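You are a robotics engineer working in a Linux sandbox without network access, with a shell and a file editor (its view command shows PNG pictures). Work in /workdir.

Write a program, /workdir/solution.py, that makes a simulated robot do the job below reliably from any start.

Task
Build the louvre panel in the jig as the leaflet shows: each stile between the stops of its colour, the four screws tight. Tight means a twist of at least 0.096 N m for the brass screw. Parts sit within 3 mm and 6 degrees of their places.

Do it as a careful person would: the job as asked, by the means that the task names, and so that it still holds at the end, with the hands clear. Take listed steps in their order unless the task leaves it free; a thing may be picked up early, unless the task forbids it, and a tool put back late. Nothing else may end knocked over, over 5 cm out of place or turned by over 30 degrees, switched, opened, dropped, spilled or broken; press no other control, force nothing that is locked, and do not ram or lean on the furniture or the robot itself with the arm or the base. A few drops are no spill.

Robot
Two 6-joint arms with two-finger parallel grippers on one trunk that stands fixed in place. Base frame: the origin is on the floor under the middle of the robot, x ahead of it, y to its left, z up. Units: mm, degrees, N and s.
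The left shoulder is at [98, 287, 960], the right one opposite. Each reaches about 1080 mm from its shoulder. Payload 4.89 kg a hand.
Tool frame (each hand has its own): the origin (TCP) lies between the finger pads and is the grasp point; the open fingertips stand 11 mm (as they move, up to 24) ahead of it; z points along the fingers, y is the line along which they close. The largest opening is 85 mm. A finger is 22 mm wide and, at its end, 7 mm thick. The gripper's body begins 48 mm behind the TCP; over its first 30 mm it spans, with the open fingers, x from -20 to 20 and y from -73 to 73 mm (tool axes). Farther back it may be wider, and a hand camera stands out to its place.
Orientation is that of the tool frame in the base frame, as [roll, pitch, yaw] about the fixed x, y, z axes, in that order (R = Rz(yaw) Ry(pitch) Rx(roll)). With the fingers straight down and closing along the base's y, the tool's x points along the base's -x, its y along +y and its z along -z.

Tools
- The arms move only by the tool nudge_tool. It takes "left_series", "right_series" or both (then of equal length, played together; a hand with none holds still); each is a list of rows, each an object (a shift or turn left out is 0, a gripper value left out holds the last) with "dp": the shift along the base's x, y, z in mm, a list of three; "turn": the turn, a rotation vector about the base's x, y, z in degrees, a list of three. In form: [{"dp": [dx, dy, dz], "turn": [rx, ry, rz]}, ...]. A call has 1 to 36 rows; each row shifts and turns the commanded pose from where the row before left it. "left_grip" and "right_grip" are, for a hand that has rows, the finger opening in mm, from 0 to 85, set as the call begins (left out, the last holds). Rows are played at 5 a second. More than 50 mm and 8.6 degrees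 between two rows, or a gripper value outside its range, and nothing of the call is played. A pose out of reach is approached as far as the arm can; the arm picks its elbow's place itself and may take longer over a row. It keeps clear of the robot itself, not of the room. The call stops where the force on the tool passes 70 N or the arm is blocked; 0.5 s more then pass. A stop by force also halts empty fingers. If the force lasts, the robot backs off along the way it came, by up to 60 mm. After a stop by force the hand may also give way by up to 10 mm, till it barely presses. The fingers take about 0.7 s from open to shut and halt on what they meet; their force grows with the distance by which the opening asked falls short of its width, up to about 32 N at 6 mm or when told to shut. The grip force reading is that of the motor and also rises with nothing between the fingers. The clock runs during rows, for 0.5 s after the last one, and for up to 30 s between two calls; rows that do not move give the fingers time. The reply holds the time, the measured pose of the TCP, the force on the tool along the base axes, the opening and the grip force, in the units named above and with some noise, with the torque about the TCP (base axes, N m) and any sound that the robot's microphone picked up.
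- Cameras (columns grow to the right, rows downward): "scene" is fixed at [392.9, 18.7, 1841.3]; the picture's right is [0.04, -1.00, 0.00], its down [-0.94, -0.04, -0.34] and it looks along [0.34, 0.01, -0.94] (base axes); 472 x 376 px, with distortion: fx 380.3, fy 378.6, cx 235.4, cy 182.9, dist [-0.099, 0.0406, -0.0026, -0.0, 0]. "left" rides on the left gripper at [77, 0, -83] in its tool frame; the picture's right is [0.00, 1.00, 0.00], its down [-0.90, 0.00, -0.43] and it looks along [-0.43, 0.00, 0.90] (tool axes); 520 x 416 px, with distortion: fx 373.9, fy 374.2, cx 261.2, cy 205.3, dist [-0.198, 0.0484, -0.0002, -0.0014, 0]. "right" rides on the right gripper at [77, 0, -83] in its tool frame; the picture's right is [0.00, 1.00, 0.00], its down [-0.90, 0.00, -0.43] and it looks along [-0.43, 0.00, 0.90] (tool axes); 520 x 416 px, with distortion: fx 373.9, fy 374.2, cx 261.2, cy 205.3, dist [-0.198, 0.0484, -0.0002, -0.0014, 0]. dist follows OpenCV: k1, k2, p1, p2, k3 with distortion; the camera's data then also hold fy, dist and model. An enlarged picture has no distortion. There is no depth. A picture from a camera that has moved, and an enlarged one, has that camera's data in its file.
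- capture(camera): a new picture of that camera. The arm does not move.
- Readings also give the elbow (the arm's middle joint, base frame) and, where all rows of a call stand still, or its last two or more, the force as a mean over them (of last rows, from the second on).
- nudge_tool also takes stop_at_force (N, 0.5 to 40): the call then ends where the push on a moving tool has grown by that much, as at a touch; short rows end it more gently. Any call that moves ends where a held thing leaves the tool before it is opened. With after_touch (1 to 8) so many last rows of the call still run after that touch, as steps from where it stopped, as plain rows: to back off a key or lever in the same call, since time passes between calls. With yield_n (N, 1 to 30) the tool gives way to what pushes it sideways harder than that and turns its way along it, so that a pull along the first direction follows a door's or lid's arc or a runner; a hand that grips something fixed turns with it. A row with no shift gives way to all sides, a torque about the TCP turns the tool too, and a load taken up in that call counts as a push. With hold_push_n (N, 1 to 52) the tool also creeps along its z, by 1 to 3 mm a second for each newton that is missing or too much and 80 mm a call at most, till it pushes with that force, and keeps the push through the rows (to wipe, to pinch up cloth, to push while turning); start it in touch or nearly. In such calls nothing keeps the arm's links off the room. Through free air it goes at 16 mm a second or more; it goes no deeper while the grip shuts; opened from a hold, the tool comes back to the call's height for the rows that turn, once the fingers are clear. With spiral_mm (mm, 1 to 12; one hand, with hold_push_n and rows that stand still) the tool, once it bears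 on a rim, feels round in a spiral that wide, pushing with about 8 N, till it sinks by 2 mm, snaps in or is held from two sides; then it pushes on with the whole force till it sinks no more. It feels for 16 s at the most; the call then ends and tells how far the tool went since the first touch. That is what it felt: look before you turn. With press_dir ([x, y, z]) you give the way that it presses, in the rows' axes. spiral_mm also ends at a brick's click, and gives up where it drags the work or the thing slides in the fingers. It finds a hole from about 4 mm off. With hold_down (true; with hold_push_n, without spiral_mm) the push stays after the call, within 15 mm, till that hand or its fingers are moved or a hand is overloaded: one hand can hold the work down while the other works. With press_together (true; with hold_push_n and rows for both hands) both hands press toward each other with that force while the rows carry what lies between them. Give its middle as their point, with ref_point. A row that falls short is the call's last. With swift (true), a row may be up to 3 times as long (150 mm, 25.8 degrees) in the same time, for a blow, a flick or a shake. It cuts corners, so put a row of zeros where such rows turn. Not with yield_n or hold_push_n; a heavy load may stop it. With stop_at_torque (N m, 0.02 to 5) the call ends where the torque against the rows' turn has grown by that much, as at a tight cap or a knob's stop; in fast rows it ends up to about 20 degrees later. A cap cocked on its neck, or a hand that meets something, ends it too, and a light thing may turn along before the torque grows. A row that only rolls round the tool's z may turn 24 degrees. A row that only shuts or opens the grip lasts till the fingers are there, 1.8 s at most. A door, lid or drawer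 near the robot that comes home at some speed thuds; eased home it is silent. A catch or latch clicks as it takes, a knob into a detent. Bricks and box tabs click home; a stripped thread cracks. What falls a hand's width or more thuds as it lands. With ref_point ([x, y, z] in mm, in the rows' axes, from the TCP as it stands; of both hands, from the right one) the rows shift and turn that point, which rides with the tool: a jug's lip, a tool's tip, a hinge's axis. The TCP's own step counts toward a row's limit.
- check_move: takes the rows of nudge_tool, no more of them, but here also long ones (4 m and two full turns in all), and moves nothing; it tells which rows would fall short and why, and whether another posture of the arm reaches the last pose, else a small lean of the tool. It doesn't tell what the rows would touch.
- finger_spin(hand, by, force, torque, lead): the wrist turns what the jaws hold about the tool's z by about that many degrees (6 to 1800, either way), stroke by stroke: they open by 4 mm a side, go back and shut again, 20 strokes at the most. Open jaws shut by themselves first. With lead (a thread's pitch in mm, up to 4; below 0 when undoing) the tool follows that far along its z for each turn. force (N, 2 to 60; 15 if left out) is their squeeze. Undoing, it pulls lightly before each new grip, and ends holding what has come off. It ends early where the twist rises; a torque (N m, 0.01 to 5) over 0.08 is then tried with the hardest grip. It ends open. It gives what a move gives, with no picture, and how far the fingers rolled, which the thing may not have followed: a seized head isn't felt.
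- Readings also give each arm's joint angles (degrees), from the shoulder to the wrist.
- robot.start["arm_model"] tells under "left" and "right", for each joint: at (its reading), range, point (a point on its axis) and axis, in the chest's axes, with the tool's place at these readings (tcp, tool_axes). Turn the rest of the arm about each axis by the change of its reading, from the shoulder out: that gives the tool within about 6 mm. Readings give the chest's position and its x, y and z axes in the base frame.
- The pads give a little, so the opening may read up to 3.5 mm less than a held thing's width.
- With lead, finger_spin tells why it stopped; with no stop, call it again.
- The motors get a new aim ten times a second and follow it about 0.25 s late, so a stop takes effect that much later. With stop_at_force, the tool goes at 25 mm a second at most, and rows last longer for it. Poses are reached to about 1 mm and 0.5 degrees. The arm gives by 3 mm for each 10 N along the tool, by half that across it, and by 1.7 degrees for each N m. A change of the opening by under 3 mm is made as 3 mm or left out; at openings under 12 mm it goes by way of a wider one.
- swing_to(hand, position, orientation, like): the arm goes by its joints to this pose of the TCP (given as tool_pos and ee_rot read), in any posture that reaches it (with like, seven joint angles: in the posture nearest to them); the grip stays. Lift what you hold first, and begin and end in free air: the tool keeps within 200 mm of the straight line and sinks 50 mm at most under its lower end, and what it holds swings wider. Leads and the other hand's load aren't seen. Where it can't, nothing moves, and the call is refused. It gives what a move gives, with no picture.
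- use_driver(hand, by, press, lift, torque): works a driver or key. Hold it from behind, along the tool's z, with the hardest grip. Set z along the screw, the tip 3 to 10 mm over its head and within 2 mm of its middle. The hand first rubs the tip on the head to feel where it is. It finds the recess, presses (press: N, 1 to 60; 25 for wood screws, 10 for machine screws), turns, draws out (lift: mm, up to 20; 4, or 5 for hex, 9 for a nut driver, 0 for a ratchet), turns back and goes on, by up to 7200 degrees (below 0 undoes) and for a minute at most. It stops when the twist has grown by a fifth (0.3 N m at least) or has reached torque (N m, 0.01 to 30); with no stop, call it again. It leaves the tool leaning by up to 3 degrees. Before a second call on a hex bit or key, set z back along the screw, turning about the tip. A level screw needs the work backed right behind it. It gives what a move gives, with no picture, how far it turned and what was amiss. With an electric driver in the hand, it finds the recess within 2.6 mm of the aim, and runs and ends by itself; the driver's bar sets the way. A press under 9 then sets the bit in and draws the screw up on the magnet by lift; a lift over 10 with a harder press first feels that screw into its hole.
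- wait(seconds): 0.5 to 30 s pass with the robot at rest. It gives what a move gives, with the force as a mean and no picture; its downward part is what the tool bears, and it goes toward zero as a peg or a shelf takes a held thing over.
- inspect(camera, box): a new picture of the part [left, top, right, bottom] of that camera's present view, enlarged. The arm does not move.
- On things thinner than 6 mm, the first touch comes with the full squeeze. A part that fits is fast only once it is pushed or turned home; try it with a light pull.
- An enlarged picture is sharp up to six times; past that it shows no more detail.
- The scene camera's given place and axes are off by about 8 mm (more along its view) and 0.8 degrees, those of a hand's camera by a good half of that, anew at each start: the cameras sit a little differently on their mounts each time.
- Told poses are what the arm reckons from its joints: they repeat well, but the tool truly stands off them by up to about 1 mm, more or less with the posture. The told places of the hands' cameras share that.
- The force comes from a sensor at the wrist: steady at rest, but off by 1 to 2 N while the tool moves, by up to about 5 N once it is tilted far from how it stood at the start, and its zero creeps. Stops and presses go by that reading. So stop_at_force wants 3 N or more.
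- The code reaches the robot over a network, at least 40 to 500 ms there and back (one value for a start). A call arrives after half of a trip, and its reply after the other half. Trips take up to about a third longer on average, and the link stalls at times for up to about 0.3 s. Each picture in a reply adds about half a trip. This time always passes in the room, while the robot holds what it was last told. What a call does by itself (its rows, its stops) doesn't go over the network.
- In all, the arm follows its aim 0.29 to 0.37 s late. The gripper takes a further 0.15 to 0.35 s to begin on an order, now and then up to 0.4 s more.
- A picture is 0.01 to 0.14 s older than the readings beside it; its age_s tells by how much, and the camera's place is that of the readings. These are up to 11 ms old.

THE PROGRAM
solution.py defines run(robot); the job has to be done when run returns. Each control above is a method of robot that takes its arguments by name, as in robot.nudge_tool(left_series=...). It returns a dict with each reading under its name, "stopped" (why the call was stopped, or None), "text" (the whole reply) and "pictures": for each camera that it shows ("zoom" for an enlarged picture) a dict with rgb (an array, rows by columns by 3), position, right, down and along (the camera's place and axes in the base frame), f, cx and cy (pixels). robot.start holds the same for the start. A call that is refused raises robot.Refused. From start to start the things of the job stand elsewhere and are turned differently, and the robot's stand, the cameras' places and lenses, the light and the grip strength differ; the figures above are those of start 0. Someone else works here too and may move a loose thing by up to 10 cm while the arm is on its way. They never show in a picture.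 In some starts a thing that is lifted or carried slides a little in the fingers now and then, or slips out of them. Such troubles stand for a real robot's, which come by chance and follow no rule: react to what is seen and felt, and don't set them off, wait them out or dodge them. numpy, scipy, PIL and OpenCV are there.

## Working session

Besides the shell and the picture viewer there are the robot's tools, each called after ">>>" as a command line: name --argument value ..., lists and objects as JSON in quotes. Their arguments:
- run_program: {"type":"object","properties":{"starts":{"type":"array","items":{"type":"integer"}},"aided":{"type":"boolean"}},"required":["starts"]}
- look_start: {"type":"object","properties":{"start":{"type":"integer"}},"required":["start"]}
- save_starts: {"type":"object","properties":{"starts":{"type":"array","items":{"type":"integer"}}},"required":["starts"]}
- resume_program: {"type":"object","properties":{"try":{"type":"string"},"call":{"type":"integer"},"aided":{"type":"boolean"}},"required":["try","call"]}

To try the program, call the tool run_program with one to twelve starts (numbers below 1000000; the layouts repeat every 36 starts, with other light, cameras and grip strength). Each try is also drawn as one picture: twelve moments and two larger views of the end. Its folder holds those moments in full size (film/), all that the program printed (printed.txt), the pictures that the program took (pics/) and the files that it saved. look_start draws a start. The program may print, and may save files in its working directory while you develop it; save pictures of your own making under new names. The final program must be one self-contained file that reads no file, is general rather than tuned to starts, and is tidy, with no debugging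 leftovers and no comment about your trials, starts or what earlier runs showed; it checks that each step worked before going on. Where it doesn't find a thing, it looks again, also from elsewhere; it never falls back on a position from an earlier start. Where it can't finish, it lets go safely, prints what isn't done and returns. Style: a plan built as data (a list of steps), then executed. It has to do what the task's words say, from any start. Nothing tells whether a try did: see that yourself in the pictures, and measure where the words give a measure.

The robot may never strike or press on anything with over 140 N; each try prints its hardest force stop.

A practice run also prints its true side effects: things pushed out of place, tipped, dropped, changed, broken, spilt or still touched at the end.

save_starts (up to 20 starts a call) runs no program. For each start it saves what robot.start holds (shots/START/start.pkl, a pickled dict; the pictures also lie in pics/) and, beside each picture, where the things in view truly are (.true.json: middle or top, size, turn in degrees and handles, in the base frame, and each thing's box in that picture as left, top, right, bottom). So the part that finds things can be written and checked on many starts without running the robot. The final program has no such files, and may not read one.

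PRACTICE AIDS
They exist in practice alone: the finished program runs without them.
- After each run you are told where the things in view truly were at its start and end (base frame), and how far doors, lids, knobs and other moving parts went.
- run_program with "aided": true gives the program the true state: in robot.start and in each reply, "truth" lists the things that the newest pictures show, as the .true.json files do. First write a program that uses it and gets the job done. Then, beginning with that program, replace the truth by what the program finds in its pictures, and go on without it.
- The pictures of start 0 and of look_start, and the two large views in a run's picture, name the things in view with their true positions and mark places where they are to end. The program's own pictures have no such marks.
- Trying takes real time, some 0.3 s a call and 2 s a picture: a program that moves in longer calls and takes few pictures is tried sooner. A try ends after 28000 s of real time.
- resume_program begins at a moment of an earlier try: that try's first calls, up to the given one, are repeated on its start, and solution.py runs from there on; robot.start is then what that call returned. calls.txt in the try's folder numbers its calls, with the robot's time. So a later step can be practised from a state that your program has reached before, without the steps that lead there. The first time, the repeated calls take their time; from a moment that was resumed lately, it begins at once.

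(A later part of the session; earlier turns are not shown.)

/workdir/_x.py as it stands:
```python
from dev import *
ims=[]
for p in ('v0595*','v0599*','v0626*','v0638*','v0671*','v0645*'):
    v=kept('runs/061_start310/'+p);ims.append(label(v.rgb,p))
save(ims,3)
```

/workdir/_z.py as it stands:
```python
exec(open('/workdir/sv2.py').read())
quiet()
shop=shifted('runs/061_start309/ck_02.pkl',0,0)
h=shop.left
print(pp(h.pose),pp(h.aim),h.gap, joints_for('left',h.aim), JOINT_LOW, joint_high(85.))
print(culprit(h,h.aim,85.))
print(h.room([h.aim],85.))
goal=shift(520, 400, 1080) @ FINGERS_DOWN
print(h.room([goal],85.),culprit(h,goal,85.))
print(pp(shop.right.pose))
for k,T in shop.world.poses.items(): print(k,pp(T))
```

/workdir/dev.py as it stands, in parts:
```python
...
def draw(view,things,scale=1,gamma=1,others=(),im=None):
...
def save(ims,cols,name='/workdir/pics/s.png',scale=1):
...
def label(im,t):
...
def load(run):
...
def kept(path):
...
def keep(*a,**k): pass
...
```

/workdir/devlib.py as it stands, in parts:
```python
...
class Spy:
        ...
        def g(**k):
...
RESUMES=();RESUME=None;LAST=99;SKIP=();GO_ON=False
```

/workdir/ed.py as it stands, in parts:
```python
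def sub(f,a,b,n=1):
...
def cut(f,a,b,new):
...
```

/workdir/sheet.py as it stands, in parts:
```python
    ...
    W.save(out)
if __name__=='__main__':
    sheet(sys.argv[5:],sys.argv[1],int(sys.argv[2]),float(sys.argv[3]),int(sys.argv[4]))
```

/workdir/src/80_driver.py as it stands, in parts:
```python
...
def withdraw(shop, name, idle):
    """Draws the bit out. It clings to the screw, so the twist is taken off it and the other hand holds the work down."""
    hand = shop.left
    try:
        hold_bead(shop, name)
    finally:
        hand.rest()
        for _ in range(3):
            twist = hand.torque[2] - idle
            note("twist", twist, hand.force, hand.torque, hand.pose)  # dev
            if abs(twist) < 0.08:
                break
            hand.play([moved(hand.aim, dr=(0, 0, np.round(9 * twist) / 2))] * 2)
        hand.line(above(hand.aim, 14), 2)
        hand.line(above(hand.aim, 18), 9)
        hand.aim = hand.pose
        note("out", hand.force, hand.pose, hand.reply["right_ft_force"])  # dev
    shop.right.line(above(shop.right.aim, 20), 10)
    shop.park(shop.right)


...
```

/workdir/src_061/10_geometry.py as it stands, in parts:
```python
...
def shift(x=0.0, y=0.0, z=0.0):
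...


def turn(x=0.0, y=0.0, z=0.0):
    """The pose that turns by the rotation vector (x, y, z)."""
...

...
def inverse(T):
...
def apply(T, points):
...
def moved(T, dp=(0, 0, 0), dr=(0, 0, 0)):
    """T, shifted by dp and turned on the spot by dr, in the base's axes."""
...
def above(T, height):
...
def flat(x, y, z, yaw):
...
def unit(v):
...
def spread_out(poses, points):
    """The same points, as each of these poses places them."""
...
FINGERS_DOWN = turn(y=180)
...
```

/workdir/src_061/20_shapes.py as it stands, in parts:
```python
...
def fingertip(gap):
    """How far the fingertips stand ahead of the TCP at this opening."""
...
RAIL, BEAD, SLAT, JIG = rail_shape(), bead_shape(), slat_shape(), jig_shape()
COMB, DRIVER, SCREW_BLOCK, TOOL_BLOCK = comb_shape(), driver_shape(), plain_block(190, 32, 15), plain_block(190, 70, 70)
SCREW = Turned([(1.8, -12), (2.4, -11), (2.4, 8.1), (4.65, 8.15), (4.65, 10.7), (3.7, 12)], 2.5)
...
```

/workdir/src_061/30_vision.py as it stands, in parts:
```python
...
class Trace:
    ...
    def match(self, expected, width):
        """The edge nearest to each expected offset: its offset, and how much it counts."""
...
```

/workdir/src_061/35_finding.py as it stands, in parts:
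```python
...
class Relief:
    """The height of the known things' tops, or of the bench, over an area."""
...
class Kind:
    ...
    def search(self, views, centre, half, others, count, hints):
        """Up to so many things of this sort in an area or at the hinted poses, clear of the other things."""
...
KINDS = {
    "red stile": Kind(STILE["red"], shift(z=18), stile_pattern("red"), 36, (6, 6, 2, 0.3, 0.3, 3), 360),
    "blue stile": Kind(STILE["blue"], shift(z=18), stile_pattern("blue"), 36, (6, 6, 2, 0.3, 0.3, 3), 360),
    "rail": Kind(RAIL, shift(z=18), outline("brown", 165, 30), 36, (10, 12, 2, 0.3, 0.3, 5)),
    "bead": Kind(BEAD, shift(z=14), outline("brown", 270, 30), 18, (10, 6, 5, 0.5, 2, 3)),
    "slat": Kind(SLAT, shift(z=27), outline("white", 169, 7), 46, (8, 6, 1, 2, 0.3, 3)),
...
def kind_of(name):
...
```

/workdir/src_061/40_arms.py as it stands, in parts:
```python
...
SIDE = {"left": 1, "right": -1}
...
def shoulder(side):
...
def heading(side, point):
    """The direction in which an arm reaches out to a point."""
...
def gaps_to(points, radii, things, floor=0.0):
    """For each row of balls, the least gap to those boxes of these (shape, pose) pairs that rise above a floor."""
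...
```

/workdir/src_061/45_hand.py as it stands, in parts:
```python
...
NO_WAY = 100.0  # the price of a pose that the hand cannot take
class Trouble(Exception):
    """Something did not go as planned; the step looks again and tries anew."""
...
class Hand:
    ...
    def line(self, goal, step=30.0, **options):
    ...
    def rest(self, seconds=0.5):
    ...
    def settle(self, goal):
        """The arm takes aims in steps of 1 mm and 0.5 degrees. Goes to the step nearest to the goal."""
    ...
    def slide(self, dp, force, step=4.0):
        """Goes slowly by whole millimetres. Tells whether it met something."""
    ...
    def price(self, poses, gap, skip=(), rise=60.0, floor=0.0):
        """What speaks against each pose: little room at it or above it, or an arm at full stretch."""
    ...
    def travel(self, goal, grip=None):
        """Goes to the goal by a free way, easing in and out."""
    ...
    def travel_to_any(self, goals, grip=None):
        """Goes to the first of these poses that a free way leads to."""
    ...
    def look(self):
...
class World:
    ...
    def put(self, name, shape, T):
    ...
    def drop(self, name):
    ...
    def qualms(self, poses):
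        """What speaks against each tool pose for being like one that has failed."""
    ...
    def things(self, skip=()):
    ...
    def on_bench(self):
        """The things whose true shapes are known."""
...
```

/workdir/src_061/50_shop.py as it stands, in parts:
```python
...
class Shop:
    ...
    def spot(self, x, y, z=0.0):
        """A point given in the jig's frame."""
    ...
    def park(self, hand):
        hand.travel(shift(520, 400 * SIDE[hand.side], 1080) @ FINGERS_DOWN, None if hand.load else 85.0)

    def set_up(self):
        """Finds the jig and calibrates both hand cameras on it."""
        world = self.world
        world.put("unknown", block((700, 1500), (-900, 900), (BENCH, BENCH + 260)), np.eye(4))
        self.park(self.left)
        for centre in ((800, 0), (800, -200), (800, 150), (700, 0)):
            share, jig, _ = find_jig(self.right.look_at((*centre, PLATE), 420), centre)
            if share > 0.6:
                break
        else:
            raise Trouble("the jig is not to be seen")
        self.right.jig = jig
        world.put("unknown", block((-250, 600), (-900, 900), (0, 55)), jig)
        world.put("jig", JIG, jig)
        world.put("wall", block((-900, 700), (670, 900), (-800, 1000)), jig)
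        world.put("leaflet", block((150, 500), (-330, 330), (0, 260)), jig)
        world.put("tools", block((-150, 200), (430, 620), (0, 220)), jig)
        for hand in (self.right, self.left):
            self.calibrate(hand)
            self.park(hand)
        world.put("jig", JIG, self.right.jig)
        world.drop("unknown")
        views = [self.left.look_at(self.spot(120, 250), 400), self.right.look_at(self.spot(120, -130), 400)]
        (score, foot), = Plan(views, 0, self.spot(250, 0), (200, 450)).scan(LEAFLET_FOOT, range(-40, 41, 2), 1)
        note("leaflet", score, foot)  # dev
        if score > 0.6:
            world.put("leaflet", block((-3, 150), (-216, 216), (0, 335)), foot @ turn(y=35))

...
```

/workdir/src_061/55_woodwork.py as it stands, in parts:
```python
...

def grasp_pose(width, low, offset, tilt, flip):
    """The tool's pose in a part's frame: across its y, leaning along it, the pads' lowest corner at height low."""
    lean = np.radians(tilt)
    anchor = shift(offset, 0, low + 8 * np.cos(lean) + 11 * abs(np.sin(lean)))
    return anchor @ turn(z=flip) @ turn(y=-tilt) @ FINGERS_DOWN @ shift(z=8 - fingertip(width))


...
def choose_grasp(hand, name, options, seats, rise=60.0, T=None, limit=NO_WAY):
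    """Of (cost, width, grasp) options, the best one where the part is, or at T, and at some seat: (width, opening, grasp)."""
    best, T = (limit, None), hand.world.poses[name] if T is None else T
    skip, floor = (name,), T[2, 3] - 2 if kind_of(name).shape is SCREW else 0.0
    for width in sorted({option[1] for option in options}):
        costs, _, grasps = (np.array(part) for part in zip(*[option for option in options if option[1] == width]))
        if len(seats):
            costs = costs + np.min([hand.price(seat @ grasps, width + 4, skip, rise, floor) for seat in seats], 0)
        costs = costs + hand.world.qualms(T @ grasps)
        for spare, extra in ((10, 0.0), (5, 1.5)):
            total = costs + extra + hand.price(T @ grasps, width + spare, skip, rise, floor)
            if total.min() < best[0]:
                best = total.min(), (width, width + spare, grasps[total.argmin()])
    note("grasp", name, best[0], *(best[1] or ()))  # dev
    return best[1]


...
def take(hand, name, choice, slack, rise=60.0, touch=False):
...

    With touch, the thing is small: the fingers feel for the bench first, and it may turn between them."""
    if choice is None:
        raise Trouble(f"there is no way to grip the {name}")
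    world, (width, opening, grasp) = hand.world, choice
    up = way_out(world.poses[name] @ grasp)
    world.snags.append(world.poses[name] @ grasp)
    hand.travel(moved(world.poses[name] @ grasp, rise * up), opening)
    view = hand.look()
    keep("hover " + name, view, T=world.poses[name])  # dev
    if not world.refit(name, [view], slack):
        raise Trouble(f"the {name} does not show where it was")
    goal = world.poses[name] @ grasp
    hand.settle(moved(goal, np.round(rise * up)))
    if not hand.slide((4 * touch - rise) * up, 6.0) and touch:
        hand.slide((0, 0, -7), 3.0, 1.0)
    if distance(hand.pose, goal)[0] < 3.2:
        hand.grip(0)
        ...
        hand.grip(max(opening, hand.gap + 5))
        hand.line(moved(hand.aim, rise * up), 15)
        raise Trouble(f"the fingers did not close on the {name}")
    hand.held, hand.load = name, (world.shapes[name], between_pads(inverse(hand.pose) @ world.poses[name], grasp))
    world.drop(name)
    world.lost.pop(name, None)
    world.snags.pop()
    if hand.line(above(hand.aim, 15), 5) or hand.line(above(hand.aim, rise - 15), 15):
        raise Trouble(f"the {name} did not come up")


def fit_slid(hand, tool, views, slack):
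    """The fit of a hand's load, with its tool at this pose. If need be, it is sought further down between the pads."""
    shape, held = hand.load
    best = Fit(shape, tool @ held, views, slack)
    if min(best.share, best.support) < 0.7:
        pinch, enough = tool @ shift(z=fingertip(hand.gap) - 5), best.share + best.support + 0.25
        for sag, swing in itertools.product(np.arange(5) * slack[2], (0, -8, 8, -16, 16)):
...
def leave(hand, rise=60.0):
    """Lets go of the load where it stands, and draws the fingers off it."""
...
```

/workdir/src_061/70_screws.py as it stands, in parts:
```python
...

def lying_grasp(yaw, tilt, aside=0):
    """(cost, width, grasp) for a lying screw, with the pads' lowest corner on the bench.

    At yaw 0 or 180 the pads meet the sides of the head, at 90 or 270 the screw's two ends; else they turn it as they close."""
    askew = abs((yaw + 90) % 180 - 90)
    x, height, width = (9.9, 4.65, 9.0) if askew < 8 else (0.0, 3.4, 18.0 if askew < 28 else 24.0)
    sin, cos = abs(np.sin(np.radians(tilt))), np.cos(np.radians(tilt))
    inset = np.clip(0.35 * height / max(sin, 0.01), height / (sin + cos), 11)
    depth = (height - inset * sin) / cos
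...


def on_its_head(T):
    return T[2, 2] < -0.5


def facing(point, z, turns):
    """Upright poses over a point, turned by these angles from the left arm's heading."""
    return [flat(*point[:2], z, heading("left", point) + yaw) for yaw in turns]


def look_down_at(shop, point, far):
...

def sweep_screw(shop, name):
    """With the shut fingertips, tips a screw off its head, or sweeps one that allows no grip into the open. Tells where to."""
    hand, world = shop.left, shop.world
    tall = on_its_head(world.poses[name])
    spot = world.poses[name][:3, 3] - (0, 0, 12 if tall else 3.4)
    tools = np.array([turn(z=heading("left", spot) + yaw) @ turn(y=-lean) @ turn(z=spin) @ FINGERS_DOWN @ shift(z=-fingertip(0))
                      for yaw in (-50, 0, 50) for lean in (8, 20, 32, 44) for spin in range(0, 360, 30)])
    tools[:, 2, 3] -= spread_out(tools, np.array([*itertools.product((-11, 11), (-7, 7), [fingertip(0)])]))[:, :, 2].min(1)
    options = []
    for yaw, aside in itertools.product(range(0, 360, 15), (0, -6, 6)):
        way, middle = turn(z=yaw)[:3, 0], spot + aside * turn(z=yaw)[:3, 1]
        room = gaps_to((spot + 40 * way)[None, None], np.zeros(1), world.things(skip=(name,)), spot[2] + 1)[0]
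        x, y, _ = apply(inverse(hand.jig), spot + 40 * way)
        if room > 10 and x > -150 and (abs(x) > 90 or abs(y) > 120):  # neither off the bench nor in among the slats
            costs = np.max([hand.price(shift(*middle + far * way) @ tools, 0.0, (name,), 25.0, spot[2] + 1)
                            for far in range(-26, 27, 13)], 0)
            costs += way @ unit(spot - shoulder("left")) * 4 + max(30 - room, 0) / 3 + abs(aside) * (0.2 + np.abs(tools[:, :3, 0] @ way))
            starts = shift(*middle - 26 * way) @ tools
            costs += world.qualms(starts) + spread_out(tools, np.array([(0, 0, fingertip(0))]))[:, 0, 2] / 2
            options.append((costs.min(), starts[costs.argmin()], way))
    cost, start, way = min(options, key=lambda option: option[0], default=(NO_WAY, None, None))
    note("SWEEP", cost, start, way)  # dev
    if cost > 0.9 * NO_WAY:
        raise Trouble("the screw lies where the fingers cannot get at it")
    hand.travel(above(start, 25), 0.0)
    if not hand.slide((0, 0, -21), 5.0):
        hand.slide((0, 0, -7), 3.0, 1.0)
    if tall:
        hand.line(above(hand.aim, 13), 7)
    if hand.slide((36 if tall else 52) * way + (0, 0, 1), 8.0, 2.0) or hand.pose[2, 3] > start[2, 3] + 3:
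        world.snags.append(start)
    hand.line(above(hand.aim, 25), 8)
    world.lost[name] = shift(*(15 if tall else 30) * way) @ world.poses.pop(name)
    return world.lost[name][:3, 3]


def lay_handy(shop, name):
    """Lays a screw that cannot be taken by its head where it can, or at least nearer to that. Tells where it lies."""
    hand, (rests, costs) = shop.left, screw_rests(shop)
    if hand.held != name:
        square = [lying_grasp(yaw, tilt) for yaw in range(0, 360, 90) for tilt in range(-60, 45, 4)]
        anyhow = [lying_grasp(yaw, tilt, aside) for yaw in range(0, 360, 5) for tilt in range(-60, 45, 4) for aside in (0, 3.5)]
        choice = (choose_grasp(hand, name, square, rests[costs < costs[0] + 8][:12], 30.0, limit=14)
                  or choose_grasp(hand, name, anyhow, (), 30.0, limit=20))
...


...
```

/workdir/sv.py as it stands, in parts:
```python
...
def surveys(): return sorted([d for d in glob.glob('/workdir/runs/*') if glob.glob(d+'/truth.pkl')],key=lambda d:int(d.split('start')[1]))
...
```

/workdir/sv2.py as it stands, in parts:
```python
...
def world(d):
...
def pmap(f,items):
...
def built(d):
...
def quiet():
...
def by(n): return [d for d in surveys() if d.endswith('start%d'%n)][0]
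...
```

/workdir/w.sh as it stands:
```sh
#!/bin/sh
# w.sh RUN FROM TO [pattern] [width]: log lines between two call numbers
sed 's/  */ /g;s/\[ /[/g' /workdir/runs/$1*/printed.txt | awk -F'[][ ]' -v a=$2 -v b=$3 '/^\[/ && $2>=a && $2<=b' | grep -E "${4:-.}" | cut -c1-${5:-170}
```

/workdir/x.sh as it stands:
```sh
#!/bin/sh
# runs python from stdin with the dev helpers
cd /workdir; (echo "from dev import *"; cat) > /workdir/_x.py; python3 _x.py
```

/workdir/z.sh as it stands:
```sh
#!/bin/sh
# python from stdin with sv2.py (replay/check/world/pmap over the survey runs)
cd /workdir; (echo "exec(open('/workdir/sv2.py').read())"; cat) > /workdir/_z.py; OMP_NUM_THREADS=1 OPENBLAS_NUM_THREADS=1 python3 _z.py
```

View /workdir/pics/s.png

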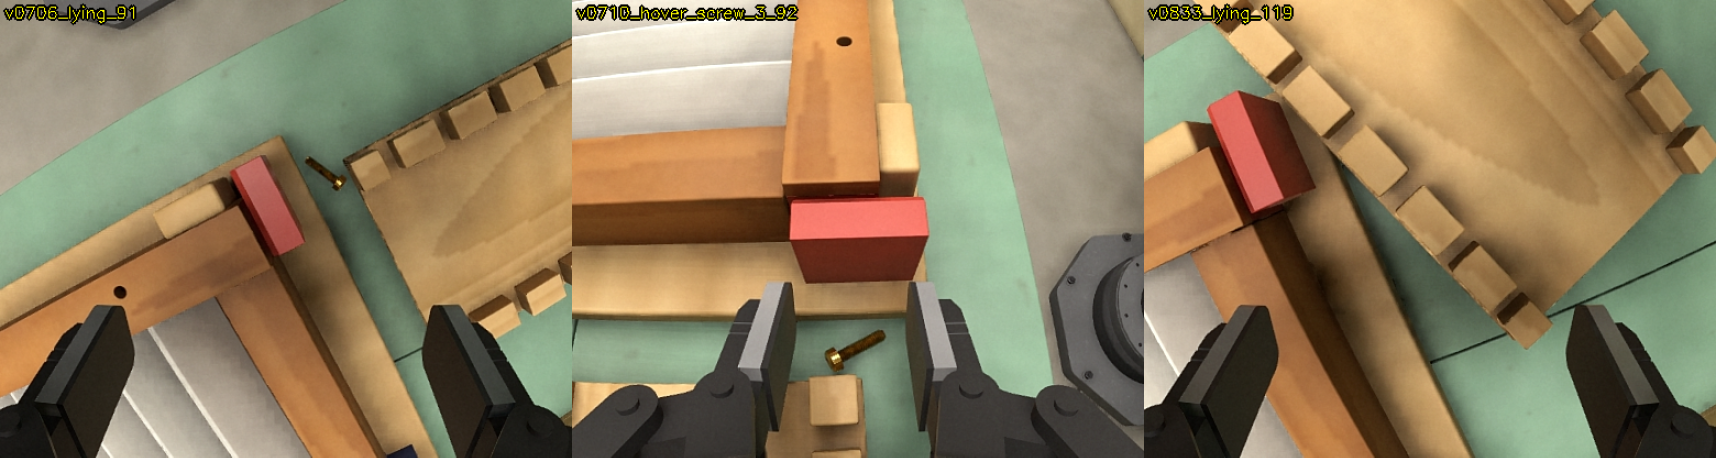

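```bash
cd /workdir
cat > /tmp/wt.py <<'E'
import glob,re,numpy as np,os,collections
W=collections.defaultdict(list)
for d in sorted(sum((glob.glob('/workdir/runs/%s_*'%r) for r in ('053','057','061')),[])):
    rep={}
    for l in open(d+'/replies.txt'):
        n=int(l[1:l.index(']')]);s='left' if "{'left_series" in l else 'right'
        rep[n]=(s,np.array(eval(re.search(s+r'_ft_force: (\[.*?\])',l).group(1))),np.array(eval(re.search(s+r'_torque: (\[.*?\])',l).group(1))))
    cur=''
    for l in open(d+'/printed.txt'):
        m=re.match(r'\[(\d+) \d+\] refit ([a-z ]+)',l)
        if m: cur=m.group(2).strip();n0=int(m.group(1))
        m=re.match(r'\[(\d+) \d+\] gripped',l)
        if m:
            n=int(m.group(1))
            if n+2 in rep and n0-2 in rep: W[cur].append((rep[n0-2][1][2]-rep[n+2][1][2],np.linalg.norm(rep[n0-2][2]-rep[n+2][2]),d[-3:],n))
for k,v in W.items():
    w=np.array([a[0] for a in v]);t=np.array([a[1] for a in v]);print(k,len(v),np.percentile(w,[0,5,50,95,100]).round(2),np.percentile(t,[50,95,100]).round(2),[(round(a[0],1),*a[2:]) for a in sorted(v)[-3:]])
E
python3 /tmp/wt.py; cat sim_f.py; sed -n '/^def comb/,/^$/p;/^COMB/,/^$/p;/^SCREW/p;/^def screw_shape/,/^$/p' src/20_shapes.py; grep -n "COMB\|SCREW" src/20_shapes.py
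```

```text
red stile 38 [0.4  0.58 1.85 2.2  2.4 ] [0.06 0.13 0.17] [(np.float64(2.2), '215', 78), (np.float64(2.2), '308', 100), (np.float64(2.4), '303', 81)]
blue stile 36 [-0.4   0.98  1.85  2.42  2.7 ] [0.06 0.16 0.18] [(np.float64(2.4), '149', 130), (np.float64(2.5), '305', 109), (np.float64(2.7), '157', 111)]
rail 72 [-0.1   0.56  1.3   2.1   2.5 ] [0.07 0.14 0.27] [(np.float64(2.2), '157', 170), (np.float64(2.3), '307', 160), (np.float64(2.5), '300', 167)]
slat 205 [-0.5 -0.1  0.5  1.3  2.3] [0.08 0.17 0.23] [(np.float64(1.6), '151', 340), (np.float64(1.7), '300', 368), (np.float64(2.3), '307', 446)]
bead 66 [-0.3   0.1   0.9   1.48  2.1 ] [0.07 0.15 0.22] [(np.float64(1.7), '149', 601), (np.float64(1.9), '300', 540), (np.float64(2.1), '159', 663)]
screw 158 [-0.6 -0.3  0.5  1.3  2.6] [0.09 0.19 0.32] [(np.float64(1.5), '305', 628), (np.float64(1.5), '209', 688), (np.float64(2.6), '305', 716)]
driver 32 [2.7  2.9  3.7  4.34 4.5 ] [0.1  0.18 0.22] [(np.float64(4.2), '302', 686), (np.float64(4.5), '301', 942), (np.float64(4.5), '215', 840)]
LY=pickle.load(open('/workdir/lying.pkl','rb'))
def drops(d):
    shop=built(d);rng=np.random.default_rng(int(d[-2:])+SEED);G=Relief(shop.world.on_bench(),shop.spot(0,100),300);out=[]
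    while len(out)<N:
        x,y=rng.uniform(-140,180),rng.uniform(105,300)
        if rng.random()<.15: x,y=rng.choice([-1,1])*rng.uniform(80,150),rng.uniform(-80,130)
        T=flat(*shop.spot(x,y)[:2],0,rng.uniform(0,360))
        h=G(apply(T,[(a,b,0) for a in(-12,0,12) for b in(-4,4)]))
        if np.ptp(h)<.5: out.append(shift(z=h[0])@T@KINDS['screw'].rest)
    return out
SEED=0;N=2
def sim(d):
    quiet();out=[]
    for T in drops(d):
        shop=built(d);hand=shop.left;W=shop.world;log=[apply(inverse(hand.jig),T[:3,3]).round().astype(int).tolist(),round(np.degrees(np.arctan2(T[1,2],T[0,2])))]
        hand.look=lambda:None;W.refit=lambda *a:True;hand.rest=lambda *a:None;hand.force=np.zeros(3)
        def grip(o):
            hand.gap=9 if o==0 else o
        hand.grip=grip
        global note
        note=lambda *a:log.append((round(a[2],1),*a[3:5])) if a[0]=='grasp' and a[2] not in(14,20,100) else log.append('sweep%.0f'%a[1]) if a[0]=='SWEEP' else None
        try:
            look_down_at(shop,T[:3,3],170)
            place=apply(hand.jig,(-95,70,44));seats=facing(place,STARTED,range(-45,46,15))
            options = [((60 - tilt) / 4, *lying_grasp(0, -tilt)[1:]) for tilt in (60, 56, 52, 48)]
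            for k in range(5):
                W.put('screw 4',SCREW,T)
                c=choose_grasp(hand,'screw 4',options,seats,30.)
                if c: take(hand,'screw 4',c,0,30.,True);log.append('TAKEN');hand.travel(above(seats[3],21)@inverse(hand.load[1]));break
                p=lay_handy(shop,'screw 4');T=W.lost['screw 4'].copy();T[2,3]=Relief(W.on_bench(),p,10)(p)+3.4;look_down_at(shop,p,170)
                log.append((apply(inverse(hand.jig),p)[:2].round().astype(int).tolist(),round(np.degrees(np.arctan2(T[1,2],T[0,2])))))
        except Trouble as t: log.append(str(t))
        out.append(log)
    return d[-2:],out
for r in pmap(sim,surveys()):
    for o in r[1]: print(r[0],*[str(x).replace('np.float64','') for x in o])
def comb_shape():
    """The origin is on the bench; the slats stand across it, 32 mm apart."""
    racks = [[(-100, 100), (47.4 * s, 62.6 * s), (0, 22)] for s in (-1, 1)]
    return Shape([edge for rack in racks for edge in rectangle(*rack[:2], 22)], [[(-100, 100), (-65, 65), (0, 8)], *racks])

COMB, DRIVER, SCREW_BLOCK, TOOL_BLOCK = comb_shape(), driver_shape(), plain_block(190, 32, 15), plain_block(190, 70, 70)
SCREW = Turned([(1.8, -12), (2.4, -11), (2.4, 8.1), (4.65, 8.15), (4.65, 10.7), (3.7, 12)], 2.5)
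SCREW = Turned([(1.8, -12), (2.4, -11), (2.4, 8.1), (4.65, 8.15), (4.65, 10.7), (3.7, 12)], 2.5)
TIP = Turned([(0.7, 0), (2.9, 6), (3, 60)], 4.0)  # the driver's bit
HOLE = ring(3)  # in a bead
234:COMB, DRIVER, SCREW_BLOCK, TOOL_BLOCK = comb_shape(), driver_shape(), plain_block(190, 32, 15), plain_block(190, 70, 70)
235:SCREW = Turned([(1.8, -12), (2.4, -11), (2.4, 8.1), (4.65, 8.15), (4.65, 10.7), (3.7, 12)], 2.5)
```

```bash
cd /workdir && sed -n '/^class Fit/,/^def calibrate/p' src/30_vision.py; sed -n '/^class View/,/^class Trace/p' src/30_vision.py
```

```text
class Fit:
    """A shape's pose as fitted to views, starting from a guess.

    slack says how far off the guess may be along and about the shape's own axes. support is the share
    of its edges that were found, for the loose direction that has least; score is the edges found less those
    missed; spread is the remaining doubt."""

    def __init__(self, shape, guess, views, slack, others=()):
        self.pose, self.share, self.support, self.score = guess, 0.0, 0.0, -np.inf
        slack = np.maximum(np.asarray(slack, float), 1e-3)
        self.spread = slack
        lever = np.abs([shape.low, shape.high]).max()
        play = np.linalg.norm(slack[:3]) + np.radians(slack[3:].max()) * lever
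        taken = np.zeros(6)
        for stage, widths in enumerate([(2.5, 2.0, 1.5), (1.5, 1.2, 1.0), (1.0, 1.0)]):
            traces = []
            for view in views:
                scale = view.focal[0] / np.linalg.norm(self.pose[:3, 3] - view.pose[:3, 3])
                reach = np.ceil(np.clip(play * scale, 4, 60)) if stage == 0 else 4
                traces.append(Trace(view, shape, self.pose, others, reach))
            traces = [t for t in traces if len(t.points)]
            if sum(len(t.points) for t in traces) < 6:
                return
            jacobians = [slopes(lambda d, t=t: t.predict(nudged(self.pose, d)), 6) for t in traces]
            J = np.vstack(jacobians)
            d = best_on_grid(traces, jacobians, slack) if stage == 0 else np.zeros(6)
            for width in widths:
                matches = [t.match(j @ d, width) for t, j in zip(traces, jacobians)]
                found, strength = (np.concatenate(part) for part in zip(*matches))
                for _ in range(3):
                    weights = strength / (1 + ((found - J @ d) / (0.6 * width)) ** 2) ** 2
                    normal = J.T @ (J * weights[:, None]) + np.diag(slack ** -2)
                    d = np.linalg.solve(normal, J.T @ (weights * found) - taken / slack ** 2)
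            self.pose, taken = nudged(self.pose, d), taken + d
        worth = np.concatenate([t.worth for t in traces])
        hits = strength * (np.abs(found - J @ d) < 1.2)
        telling = J ** 2 * slack ** 2
        loose = worth @ telling > 4.0
        self.share, self.score = hits.sum() / worth.sum(), 2 * hits.sum() - worth.sum()
        self.support = min([self.share, *((hits @ telling)[loose] / (worth @ telling)[loose])])
        self.spread = np.sqrt(np.diag(np.linalg.inv(normal)))


def calibrate(views, jig):
class View:
    """A picture from a hand's camera, which sits off its told place by mount. The fingers are blinds in it."""

    def __init__(self, picture, gap, mount, tint):
        self.rgb = np.minimum(np.asarray(picture["rgb"], np.float32) * np.float32(tint), 255)
        self.told = told_pose(picture)
        self.pose, self.tool = self.told @ mount, self.told @ inverse(LENS)
        self.blinds = [(gripper_shape(gap), self.tool)]
        self.focal = np.array([picture["f"], picture.get("fy", picture["f"])], float)
        self.centre = np.array([picture["cx"], picture["cy"]], float)
        self.dist = np.array(picture.get("dist", np.zeros(5)), float)
        self.size = np.array(self.rgb.shape[1::-1])
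        self.smooth = cv2.GaussianBlur(self.rgb, (0, 0), 0.7)

    def pixels(self, local):
        """Where points in the camera's frame fall in the picture."""
        depth = np.maximum(local[..., 2], 1.0)
        x, y = local[..., 0] / depth, local[..., 1] / depth
        k1, k2, p1, p2, k3 = self.dist
        r = np.minimum(x * x + y * y, 4.0)
        bent = [x * k + 2 * p1 * x * y + p2 * (r + 2 * x * x), y * k + p1 * (r + 2 * y * y) + 2 * p2 * x * y]
        return np.stack(bent, -1) * self.focal + self.centre

    def project(self, points):
        return self.pixels(apply(inverse(self.pose), points))

    def ray(self, pixel):
        """The direction, in the base frame, in which this pixel looks."""
        guess = (np.asarray(pixel, float) - self.centre) / self.focal
        for _ in range(20):
            guess = guess + (pixel - self.pixels(np.append(guess, 1.0))) / self.focal
        return unit(self.pose[:3, :3] @ np.append(guess, 1.0))

    def inside(self, pixels, margin=2):
        return np.all((pixels >= margin) & (pixels <= self.size - 1 - margin), -1)

    def sample(self, pixels, image=None):
        pixels = np.asarray(pixels, np.float32)
        image = self.smooth if image is None else image
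        return cv2.remap(image, pixels[..., 0], pixels[..., 1], cv2.INTER_LINEAR, borderMode=cv2.BORDER_REPLICATE)

    def free(self, others=()):
        """An image that is 0 where the fingers or these other things cover the picture, else 1."""
        mask = np.ones(self.rgb.shape[:2], np.float32)
        for shape, T in [*self.blinds, *others]:
            for low, high in zip(shape.low - 2, shape.high + 2):
                steps = [np.linspace(a, b, 7) for a, b in zip(low, high)]
                local = apply(inverse(self.pose) @ T, list(itertools.product(*steps)))
                local = local[local[:, 2] > 0.3 * np.hypot(local[:, 0], local[:, 1])]
                if len(local):
                    cv2.fillConvexPoly(mask, cv2.convexHull(self.pixels(local).astype(np.int32)), 0.0)
        return mask

    def sees(self, points, others=(), own=None):
        points = np.atleast_2d(points)
        blinds = [blind for blind in self.blinds if blind[0] is not own]
        eye = self.pose[:3, 3]
        return self.inside(self.project(points)) & ~hidden(eye, points, blinds, 1.5) & ~hidden(eye, points, others, 0.3)


class Trace:
```

```bash
cd /workdir && ./w.sh 061_start301 666 676 'refit|gripped' 200; grep -E '^\[(67[1-3])\]' runs/061_start301/replies.txt | cut -c1-240; ./w.sh 061_start308 680 709 'lying|loose' 120; ./x.sh <<'E'
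ims=[]
for f in glob.glob('runs/061_start301/v0666*')+glob.glob('runs/061_start301/v06[67]*hover*'):
    v=kept(f);k=pickle.load(open(f,'rb'))[1]
    ims.append(label(draw(v,[(SCREW,k['T'])] if 'T' in k else [],1.6),f[-24:]))
save(ims,2)
E
```

```text
[670 1288] refit screw 1 0.92 0.90 <[799.8 174.1 743.3] r[-5.1 83. 30. ]> [0.34 0.47 0.07 0.13 0.08 -1.27]
[673 1293] gripped 14.40 [-0.5 -0.7 2. ] [-0.24 0.07 4.7 -0.13 -0.09 0.25]
[671] {'left_series': 1} | clock: 1289.2 ; left_tool_pos: [806.6, 179.4, 796.3] ; left_ee_rot: [-179.3, 15.9, -139.5] ; left_ft_force: [0.2, -0.9, -0.3] ; left_torque: [0.15, 0.02, 0.01] ; left_finger_gap: 14.4 ; left_gripper_force: 0.1 ; l
[672] {'left_series': 7, 'stop_at_force': 6.0} | clock: 1291.3 ; left_tool_pos: [806.8, 179.4, 771.1] ; left_ee_rot: [-179.3, 15.9, -139.5] ; left_ft_force: [-0.5, -0.7, 1.7] ; left_torque: [0.11, -0.01, 0.0] ; left_finger_gap: 14.4 ; left_
[673] {'left_series': 7, 'stop_at_force': 3.0} | clock: 1292.7 ; left_tool_pos: [806.8, 179.4, 771.1] ; left_ee_rot: [-179.2, 15.9, -139.5] ; left_ft_force: [-0.5, -0.7, 2.0] ; left_torque: [0.09, -0.01, -0.01] ; left_finger_gap: 14.4 ; lef
[684 1267] lying [1.56 921. 156. 743. ] [1. 920. 159. 752.]
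[687 1273] loose [1.29 926. 151. 743. ] [1.17 925. 158. 752. ] [0.94 825. 114. 774. ] [0.7 824. 107. 765. ]
[690 1276] loose [1.25 927. 156. 743. ] [0.84 925. 159. 752. ]
[693 1281] loose
[696 1285] loose [1.32 924. 151. 743. ] [1.2 814. 164. 765. ] [1.08 812. 103. 765. ] [1.02 813. 133. 766. ]
[699 1289] loose [1.5 813. 165. 774. ] [1.46 707. 167. 774. ] [1.44 714. 262. 765. ] [1.43 708. 231. 774. ]
[702 1294] loose
[705 1298] loose [0.05 928. 33. 764. ] [0.04 935. 35. 755. ] [0.03 931. -227. 764. ] [0.02 918. 37. 755. ]
[708 1302] loose [1.62 931. -482. 743. ] [1.43 902. -221. 791. ] [1.4 934. -422. 743. ] [1.34 929. -448. 743. ]
```

View /workdir/pics/s.png

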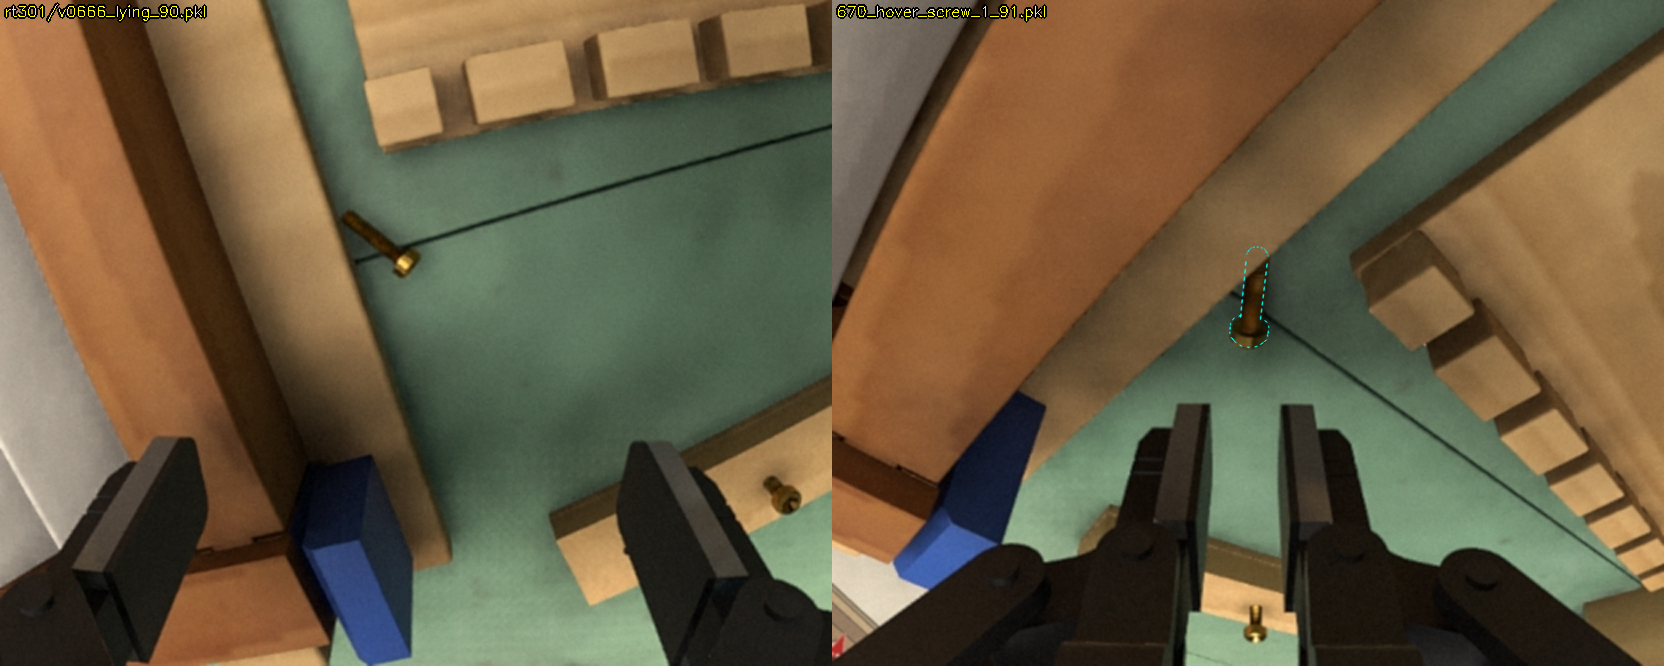

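```bash
cd /workdir && cat ed.py && python3 - <<'E'
from ed import *
# park / wall
sub('50','''        hand.travel(shift(520, 400 * SIDE[hand.side], 1080) @ FINGERS_DOWN, None if hand.load else 85.0)
''','''        y = min(400 * SIDE[hand.side], 370 if self.right.jig is None else self.spot(0, 470)[1])  # clear of the wall
        hand.travel_to_any([shift(x, y, z) @ FINGERS_DOWN for x, z in ((520, 1080), (480, 1140))], None if hand.load else 85.0)
''')
sub('50','''        world.put("jig", JIG, self.right.jig)
        world.drop("unknown")
''','''        world.poses.update(dict.fromkeys(("jig", "wall", "leaflet", "tools"), self.right.jig))
        world.drop("unknown")
''')
# closing check
sub('55','''    skip, floor = (name,), T[2, 3] - 2 if kind_of(name).shape is SCREW else 0.0
''','''    small = kind_of(name).shape is SCREW
    skip, floor = (name,), T[2, 3] - 2 if small else 0.0
''')
sub('55','''        costs = costs + hand.world.qualms(T @ grasps)
''','''        costs = costs + hand.world.qualms(T @ grasps)
        if small:  # nothing else may come between the closing fingers
            costs = costs + NO_WAY * (hand.room(T @ grasps, 4.0, None, (name, "other hand"), floor) < -0.5)
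''')
# weight check
sub('55','''    view = hand.look()
    keep("hover " + name''','''    view, idle = hand.look(), hand.force[2]
    twist = hand.torque  # dev
    keep("hover " + name''')
sub('55','''        raise Trouble(f"the {name} did not come up")
''','''        raise Trouble(f"the {name} did not come up")
    hand.rest()
    note("weight", name, idle - hand.force[2], np.linalg.norm(twist - hand.torque))  # dev
    if idle - hand.force[2] > 1.0 + HEAVIEST * np.prod(hand.load[0].size):
        hand.slide((0, 0, -rise), 6.0, 2.0)
        world.snags.append(goal)
        leave(hand, rise)
        raise Trouble(f"something else came up with the {name}")
''')
sub('55','''def grasp_pose(width''','''HEAVIEST = 1e-5  # the most that a part weighs, in N for each cubic mm of the box round it


def grasp_pose(width''')
cut('70','def lying_grasp(','def on_its_head','''def lying_grasp(yaw, tilt, aside=0.0):
    """(cost, width, grasp) for a lying screw, with the pads' lowest corner on the bench.

    At yaw 0 or 180 the pads meet the sides of the head, at 90 or 270 the screw's two ends; else they turn it as they close.
    aside, from -1 to 1, moves them along their faces, as far as they still catch the screw."""
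    askew = abs((yaw + 90) % 180 - 90)
    x, height, width = (9.9, 4.65, 9.0) if askew < 8 else (0.0, 3.4, 18.0 if askew < 28 else 24.0)
    sin, cos, lean = max(abs(np.sin(np.radians(tilt))), 0.01), np.cos(np.radians(tilt)), np.sign(tilt)
    inset = np.clip(0.35 * height / sin, height / (sin + cos), 11)
    depth = (height - inset * sin) / cos
    on_pad = inset / cos if aside * lean >= 0 else min(depth / sin, (22 - inset) / cos)
    on_screw = max((x - along) * np.cos(np.radians(yaw)) * np.sign(aside) for along in (-6, max(x, 6)))
    aside *= max(on_pad - 2.5, 0) + on_screw
    anchor = turn(y=-83) @ shift(x, 0, height - 3.4) @ turn(z=yaw) @ shift(aside) @ turn(y=-tilt)
    grasp = anchor @ FINGERS_DOWN @ shift(lean * (inset - 11), 0, depth - fingertip(width))
    return abs(tilt) / 10 + abs(aside) / 4 + np.interp(askew, (0, 5, 45, 70, 90), (0, 1, 5, 10, 3)), width, grasp


''')
sub('70','''        anyhow = [lying_grasp(yaw, tilt, aside) for yaw in range(0, 360, 5) for tilt in range(-60, 45, 4) for aside in (0, 3.5)]
''','''        anyhow = [lying_grasp(*way) for way in itertools.product(range(0, 360, 5), range(-60, 45, 6), (0, -0.6, 0.6, -1, 1))]
''')
sub('70','30.0, limit=14)','30.0, limit=11)')
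E
cat > sim_g.py <<'E'
def drops(d,N=3,SEED=0):
    shop=built(d);rng=np.random.default_rng(int(d[-2:])+SEED);things=shop.world.on_bench();G=Relief(things,shop.spot(0,100),300);out=[]
    body=np.array([(0,0,z) for z in(-9.6,-5,0,5)]+[(0,s*3,10) for s in(-1,1)]);rad=np.r_[[2.4]*4,1.7,1.7]
    while len(out)<N:
        x,y=rng.uniform(-140,180),rng.uniform(135,300)
        if rng.random()<.15: x,y=rng.choice([-1,1])*rng.uniform(80,150),rng.uniform(-80,130)
        T=flat(*shop.spot(x,y)[:2],0,rng.uniform(0,360))
        h=G(apply(T,[(a,b,0) for a in(-12,0,12) for b in(-4,4)]))
        if np.ptp(h)>.5: continue
        a=rng.uniform(0,7);w=rng.uniform(-4,4);touch=False
        gap=lambda T:gaps_to(apply(shift(z=h[0])@T@KINDS['screw'].rest,body)[None],rad,things,h[0]+1)[0]
        if gap(T)<0: continue
        for k in range(40):
            U=moved(T,(.5*np.cos(a),.5*np.sin(a),0),(0,0,w/2))
            if gap(U)<0.1: touch=True;break
            if G(U[:3,3])<h[0]-1: break
            T=U
        if touch and rng.random()<.5:
            for k in range(400):
                U=moved(T,(*(.3*np.array([np.cos(a),np.sin(a)])+rng.normal(0,.2,2)),0),(0,0,rng.normal(0,3)))
                if gap(U)>0.1 and gap(U)<.6 and G(U[:3,3])>h[0]-1: T=U
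        if touch or rng.random()<.3: out.append((shift(z=h[0])@T@KINDS['screw'].rest,touch))
    return out
def sim(d):
    quiet();out=[]
    anyhow = [lying_grasp(*way) for way in itertools.product(range(0, 360, 5), range(-60, 45, 6), (0, -0.6, 0.6, -1, 1))]
    for T,touch in drops(d):
        shop=built(d);hand=shop.left;W=shop.world;W.put('screw 4',SCREW,T);log=[]
        global note
        note=lambda *a:log.append(round(float(a[2] if a[0]=='grasp' else a[1]),1))
        c=choose_grasp(hand,'screw 4',anyhow,(),30.)
        room=hand.room([T@c[2]],c[1],None,('screw 4','other hand'),T[2,3]-2)[0] if c else -9
        near=min((gaps_to(T[None,None,:3,3],np.zeros(1),[(W.shapes[n],P)],T[2,3]-2)[0],n) for n,P in W.poses.items() if n!='screw 4')[1]
        if room<1 or log[0]>20:
            try: sweep_screw(shop,'screw 4')
            except Trouble: pass
        out.append((d[-2:],apply(inverse(hand.jig),T[:3,3]).round().astype(int).tolist(),round(np.degrees(np.arctan2(T[1,2],T[0,2]))),touch,near,log,round(float(room),1),T))
    return out
if __name__=='__main__':
  t=time.time();res=sum(pmap(sim,surveys()),[]);pickle.dump(res,open('/tmp/g.pkl','wb'))
  bad=[r for r in res if r[6]<1 or r[5][0]>20];print(len(res),len(bad),time.time()-t)
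  for r in bad: print(*r[:-1])
E
./z.sh < sim_g.py
```

```text
def sub(f,a,b,n=1):
    import glob
    f=glob.glob('/workdir/src/%s*'%f)[0]
    s=open(f).read();assert s.count(a)>=1,(f,a);open(f,'w').write(s.replace(a,b) if n==0 else s.replace(a,b,n))
def cut(f,a,b,new):
    "replace from a up to (not including) b"
    import glob
    f=glob.glob('/workdir/src/%s*'%f)[0]
    s=open(f).read();i=s.index(a);j=s.index(b,i) if b else len(s);open(f,'w').write(s[:i]+new+s[j:])
108 9 338.54253673553467
37 [152, 82, -9] 121 False jig [100.0, 114.9] -9.0
40 [53, 176, -9] -116 True jig [13.1, 113.0] -0.1
49 [-105, 242, -1] -88 True comb [13.2, 113.7] 0.9
50 [97, 350, -9] 91 True screw block [19.5, 15.8] -0.3
56 [4, 245, -9] -84 True comb [13.2, 115.9] 0.9
58 [-83, 247, -1] 88 True comb [13.1, 113.8] 0.9
62 [-11, 235, -1] -99 True comb [13.7, 110.4] 0.8
66 [36, 139, 3] 6 True rail 1 [100.0, 110.7] -9.0
68 [-95, 262, -1] -74 True comb [14.1, 113.7] 0.7
```

```bash
cd /workdir && python3 - <<'E'
from ed import *
cut('70','def sweep_screw','def lay_handy','''def sweep_screw(shop, name):
    """With the shut fingertips, tips a screw off its head, or sweeps one that allows no grip into the open. Tells where to."""
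    hand, world, T = shop.left, shop.world, shop.world.poses[name]
    tall = on_its_head(T)
    spot, tip = lying_flat(T)[:3, 3] - (0, 0, 3.4), np.array([*itertools.product((-11, 11), (-7, 7), [fingertip(0)])])
    tools = np.array([turn(z=heading("left", spot) + yaw) @ turn(y=-lean) @ turn(z=spin) @ FINGERS_DOWN @ shift(z=-fingertip(0))
                      for yaw in (-90, -45, 0, 45, 90) for lean in (8, 20, 32, 44) for spin in range(0, 360, 30)])
    tools[:, 2, 3] -= spread_out(tools, tip)[:, :, 2].min(1)
    tools = tools[hand.room(shift(*spot + (0, 0, 35)) @ tools, 0.0, skip=(name, "other hand")) > -12]
    options = []
    for yaw, aside in itertools.product(range(0, 360, 15), (0, -5, 5, -9, 9)):
        way, middle = turn(z=yaw)[:3, 0], spot + aside * turn(z=yaw)[:3, 1]
        room = gaps_to((spot + 35 * way)[None, None], np.zeros(1), world.things(skip=(name,)), spot[2] + 1)[0]
        x, y, _ = apply(inverse(hand.jig), spot + 35 * way)
        if room > 2 and x > -150 and (abs(x) > 90 or abs(y) > 120):  # neither off the bench nor in among the slats
            back = 18 + 8 * abs(T[:3, 2] @ way)
            costs = np.max([hand.price(shift(*middle + far * way) @ tools, 0.0, (name,), 25.0, spot[2] + 1)
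                            for far in np.linspace(-back, 20, 4)], 0)
            costs += way @ unit(spot - shoulder("left")) * 4 + max(30 - room, 0) / 3 + abs(aside) * (0.2 + np.abs(tools[:, :3, 0] @ way))
            starts = shift(*middle - back * way) @ tools
            costs += world.qualms(starts) + spread_out(tools, tip)[:, :, 2].mean(1) / 2
            options.append((costs.min(), starts[costs.argmin()], way, back))
    cost, start, way, back = min(options, key=lambda option: option[0], default=[NO_WAY] * 4)
    note("SWEEP", cost, start, way)  # dev
    if cost > 0.9 * NO_WAY:
        raise Trouble("the screw lies where the fingers cannot get at it")
    hand.travel(above(start, 25), 0.0)
    hand.settle(above(start, 25))
    if not hand.slide((0, 0, -21), 5.0):
        hand.slide((0, 0, -7), 3.0, 1.0)
    if tall:
        hand.line(above(hand.aim, 13), 7)
    if hand.slide((back + (10 if tall else 22)) * way + (0, 0, 1), 8.0, 2.0) or hand.pose[2, 3] > start[2, 3] + 3:
        world.snags.append(start)
    hand.line(above(hand.aim, 25), 8)
    world.lost[name] = shift(*(15 if tall else 30) * way) @ world.poses.pop(name)
    return world.lost[name][:3, 3]


''')
sub('70','''def on_its_head(T):
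    return T[2, 2] < -0.5
''','''def on_its_head(T):
    return T[2, 2] < -0.9


def lying_flat(T):
    """The pose of a screw that lies flat under one at this pose."""
    floor = min(apply(T, (0, 0, z))[2] - radius * np.hypot(*T[:2, 2]) for z, radius in ((-11, 2.4), (8, 4.65), (12, 3.7)))
    return T if abs(T[2, 2]) < 0.2 else flat(*T[:2, 3], floor, np.degrees(np.arctan2(T[1, 2], T[0, 2]))) @ KINDS["screw"].rest
''')
E
./z.sh <<'E'
res=pickle.load(open('/tmp/g.pkl','rb'));bad=[r for r in res if r[6]<1 or r[5][0]>20]
def f(r):
    global note
    quiet();shop=built(by(int(r[0])));shop.world.put('screw 4',SCREW,r[-1]);log=[];note=lambda *a:log.append((round(float(a[1]),1),a[3]));t=time.time()
    try: sweep_screw(shop,'screw 4')
    except Trouble as e: log.append(str(e))
    return r[:5],log,round(time.time()-t)
for r in pmap(f,bad): print(*r)
E
```

```text
('37', [152, 82, -9], 121, False, 'jig') [(114.9, array([0., 1., 0.])), 'the screw lies where the fingers cannot get at it'] 14
('40', [53, 176, -9], -116, True, 'jig') [(12.7, array([-0.97,  0.26,  0.  ]))] 26
('49', [-105, 242, -1], -88, True, 'comb') [(22.7, array([-0., -1.,  0.]))] 29
('50', [97, 350, -9], 91, True, 'screw block') [(11.0, array([-0.5 ,  0.87,  0.  ]))] 18
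('56', [4, 245, -9], -84, True, 'comb') [(18.0, array([0., 1., 0.]))] 25
('58', [-83, 247, -1], 88, True, 'comb') [(20.1, array([0., 1., 0.]))] 26
('62', [-11, 235, -1], -99, True, 'comb') [(15.6, array([0., 1., 0.]))] 38
('66', [36, 139, 3], 6, True, 'rail 1') [(12.5, array([-1.,  0.,  0.]))] 28
('68', [-95, 262, -1], -74, True, 'comb') [(28.1, array([ 0.26, -0.97,  0.  ]))] 26
```

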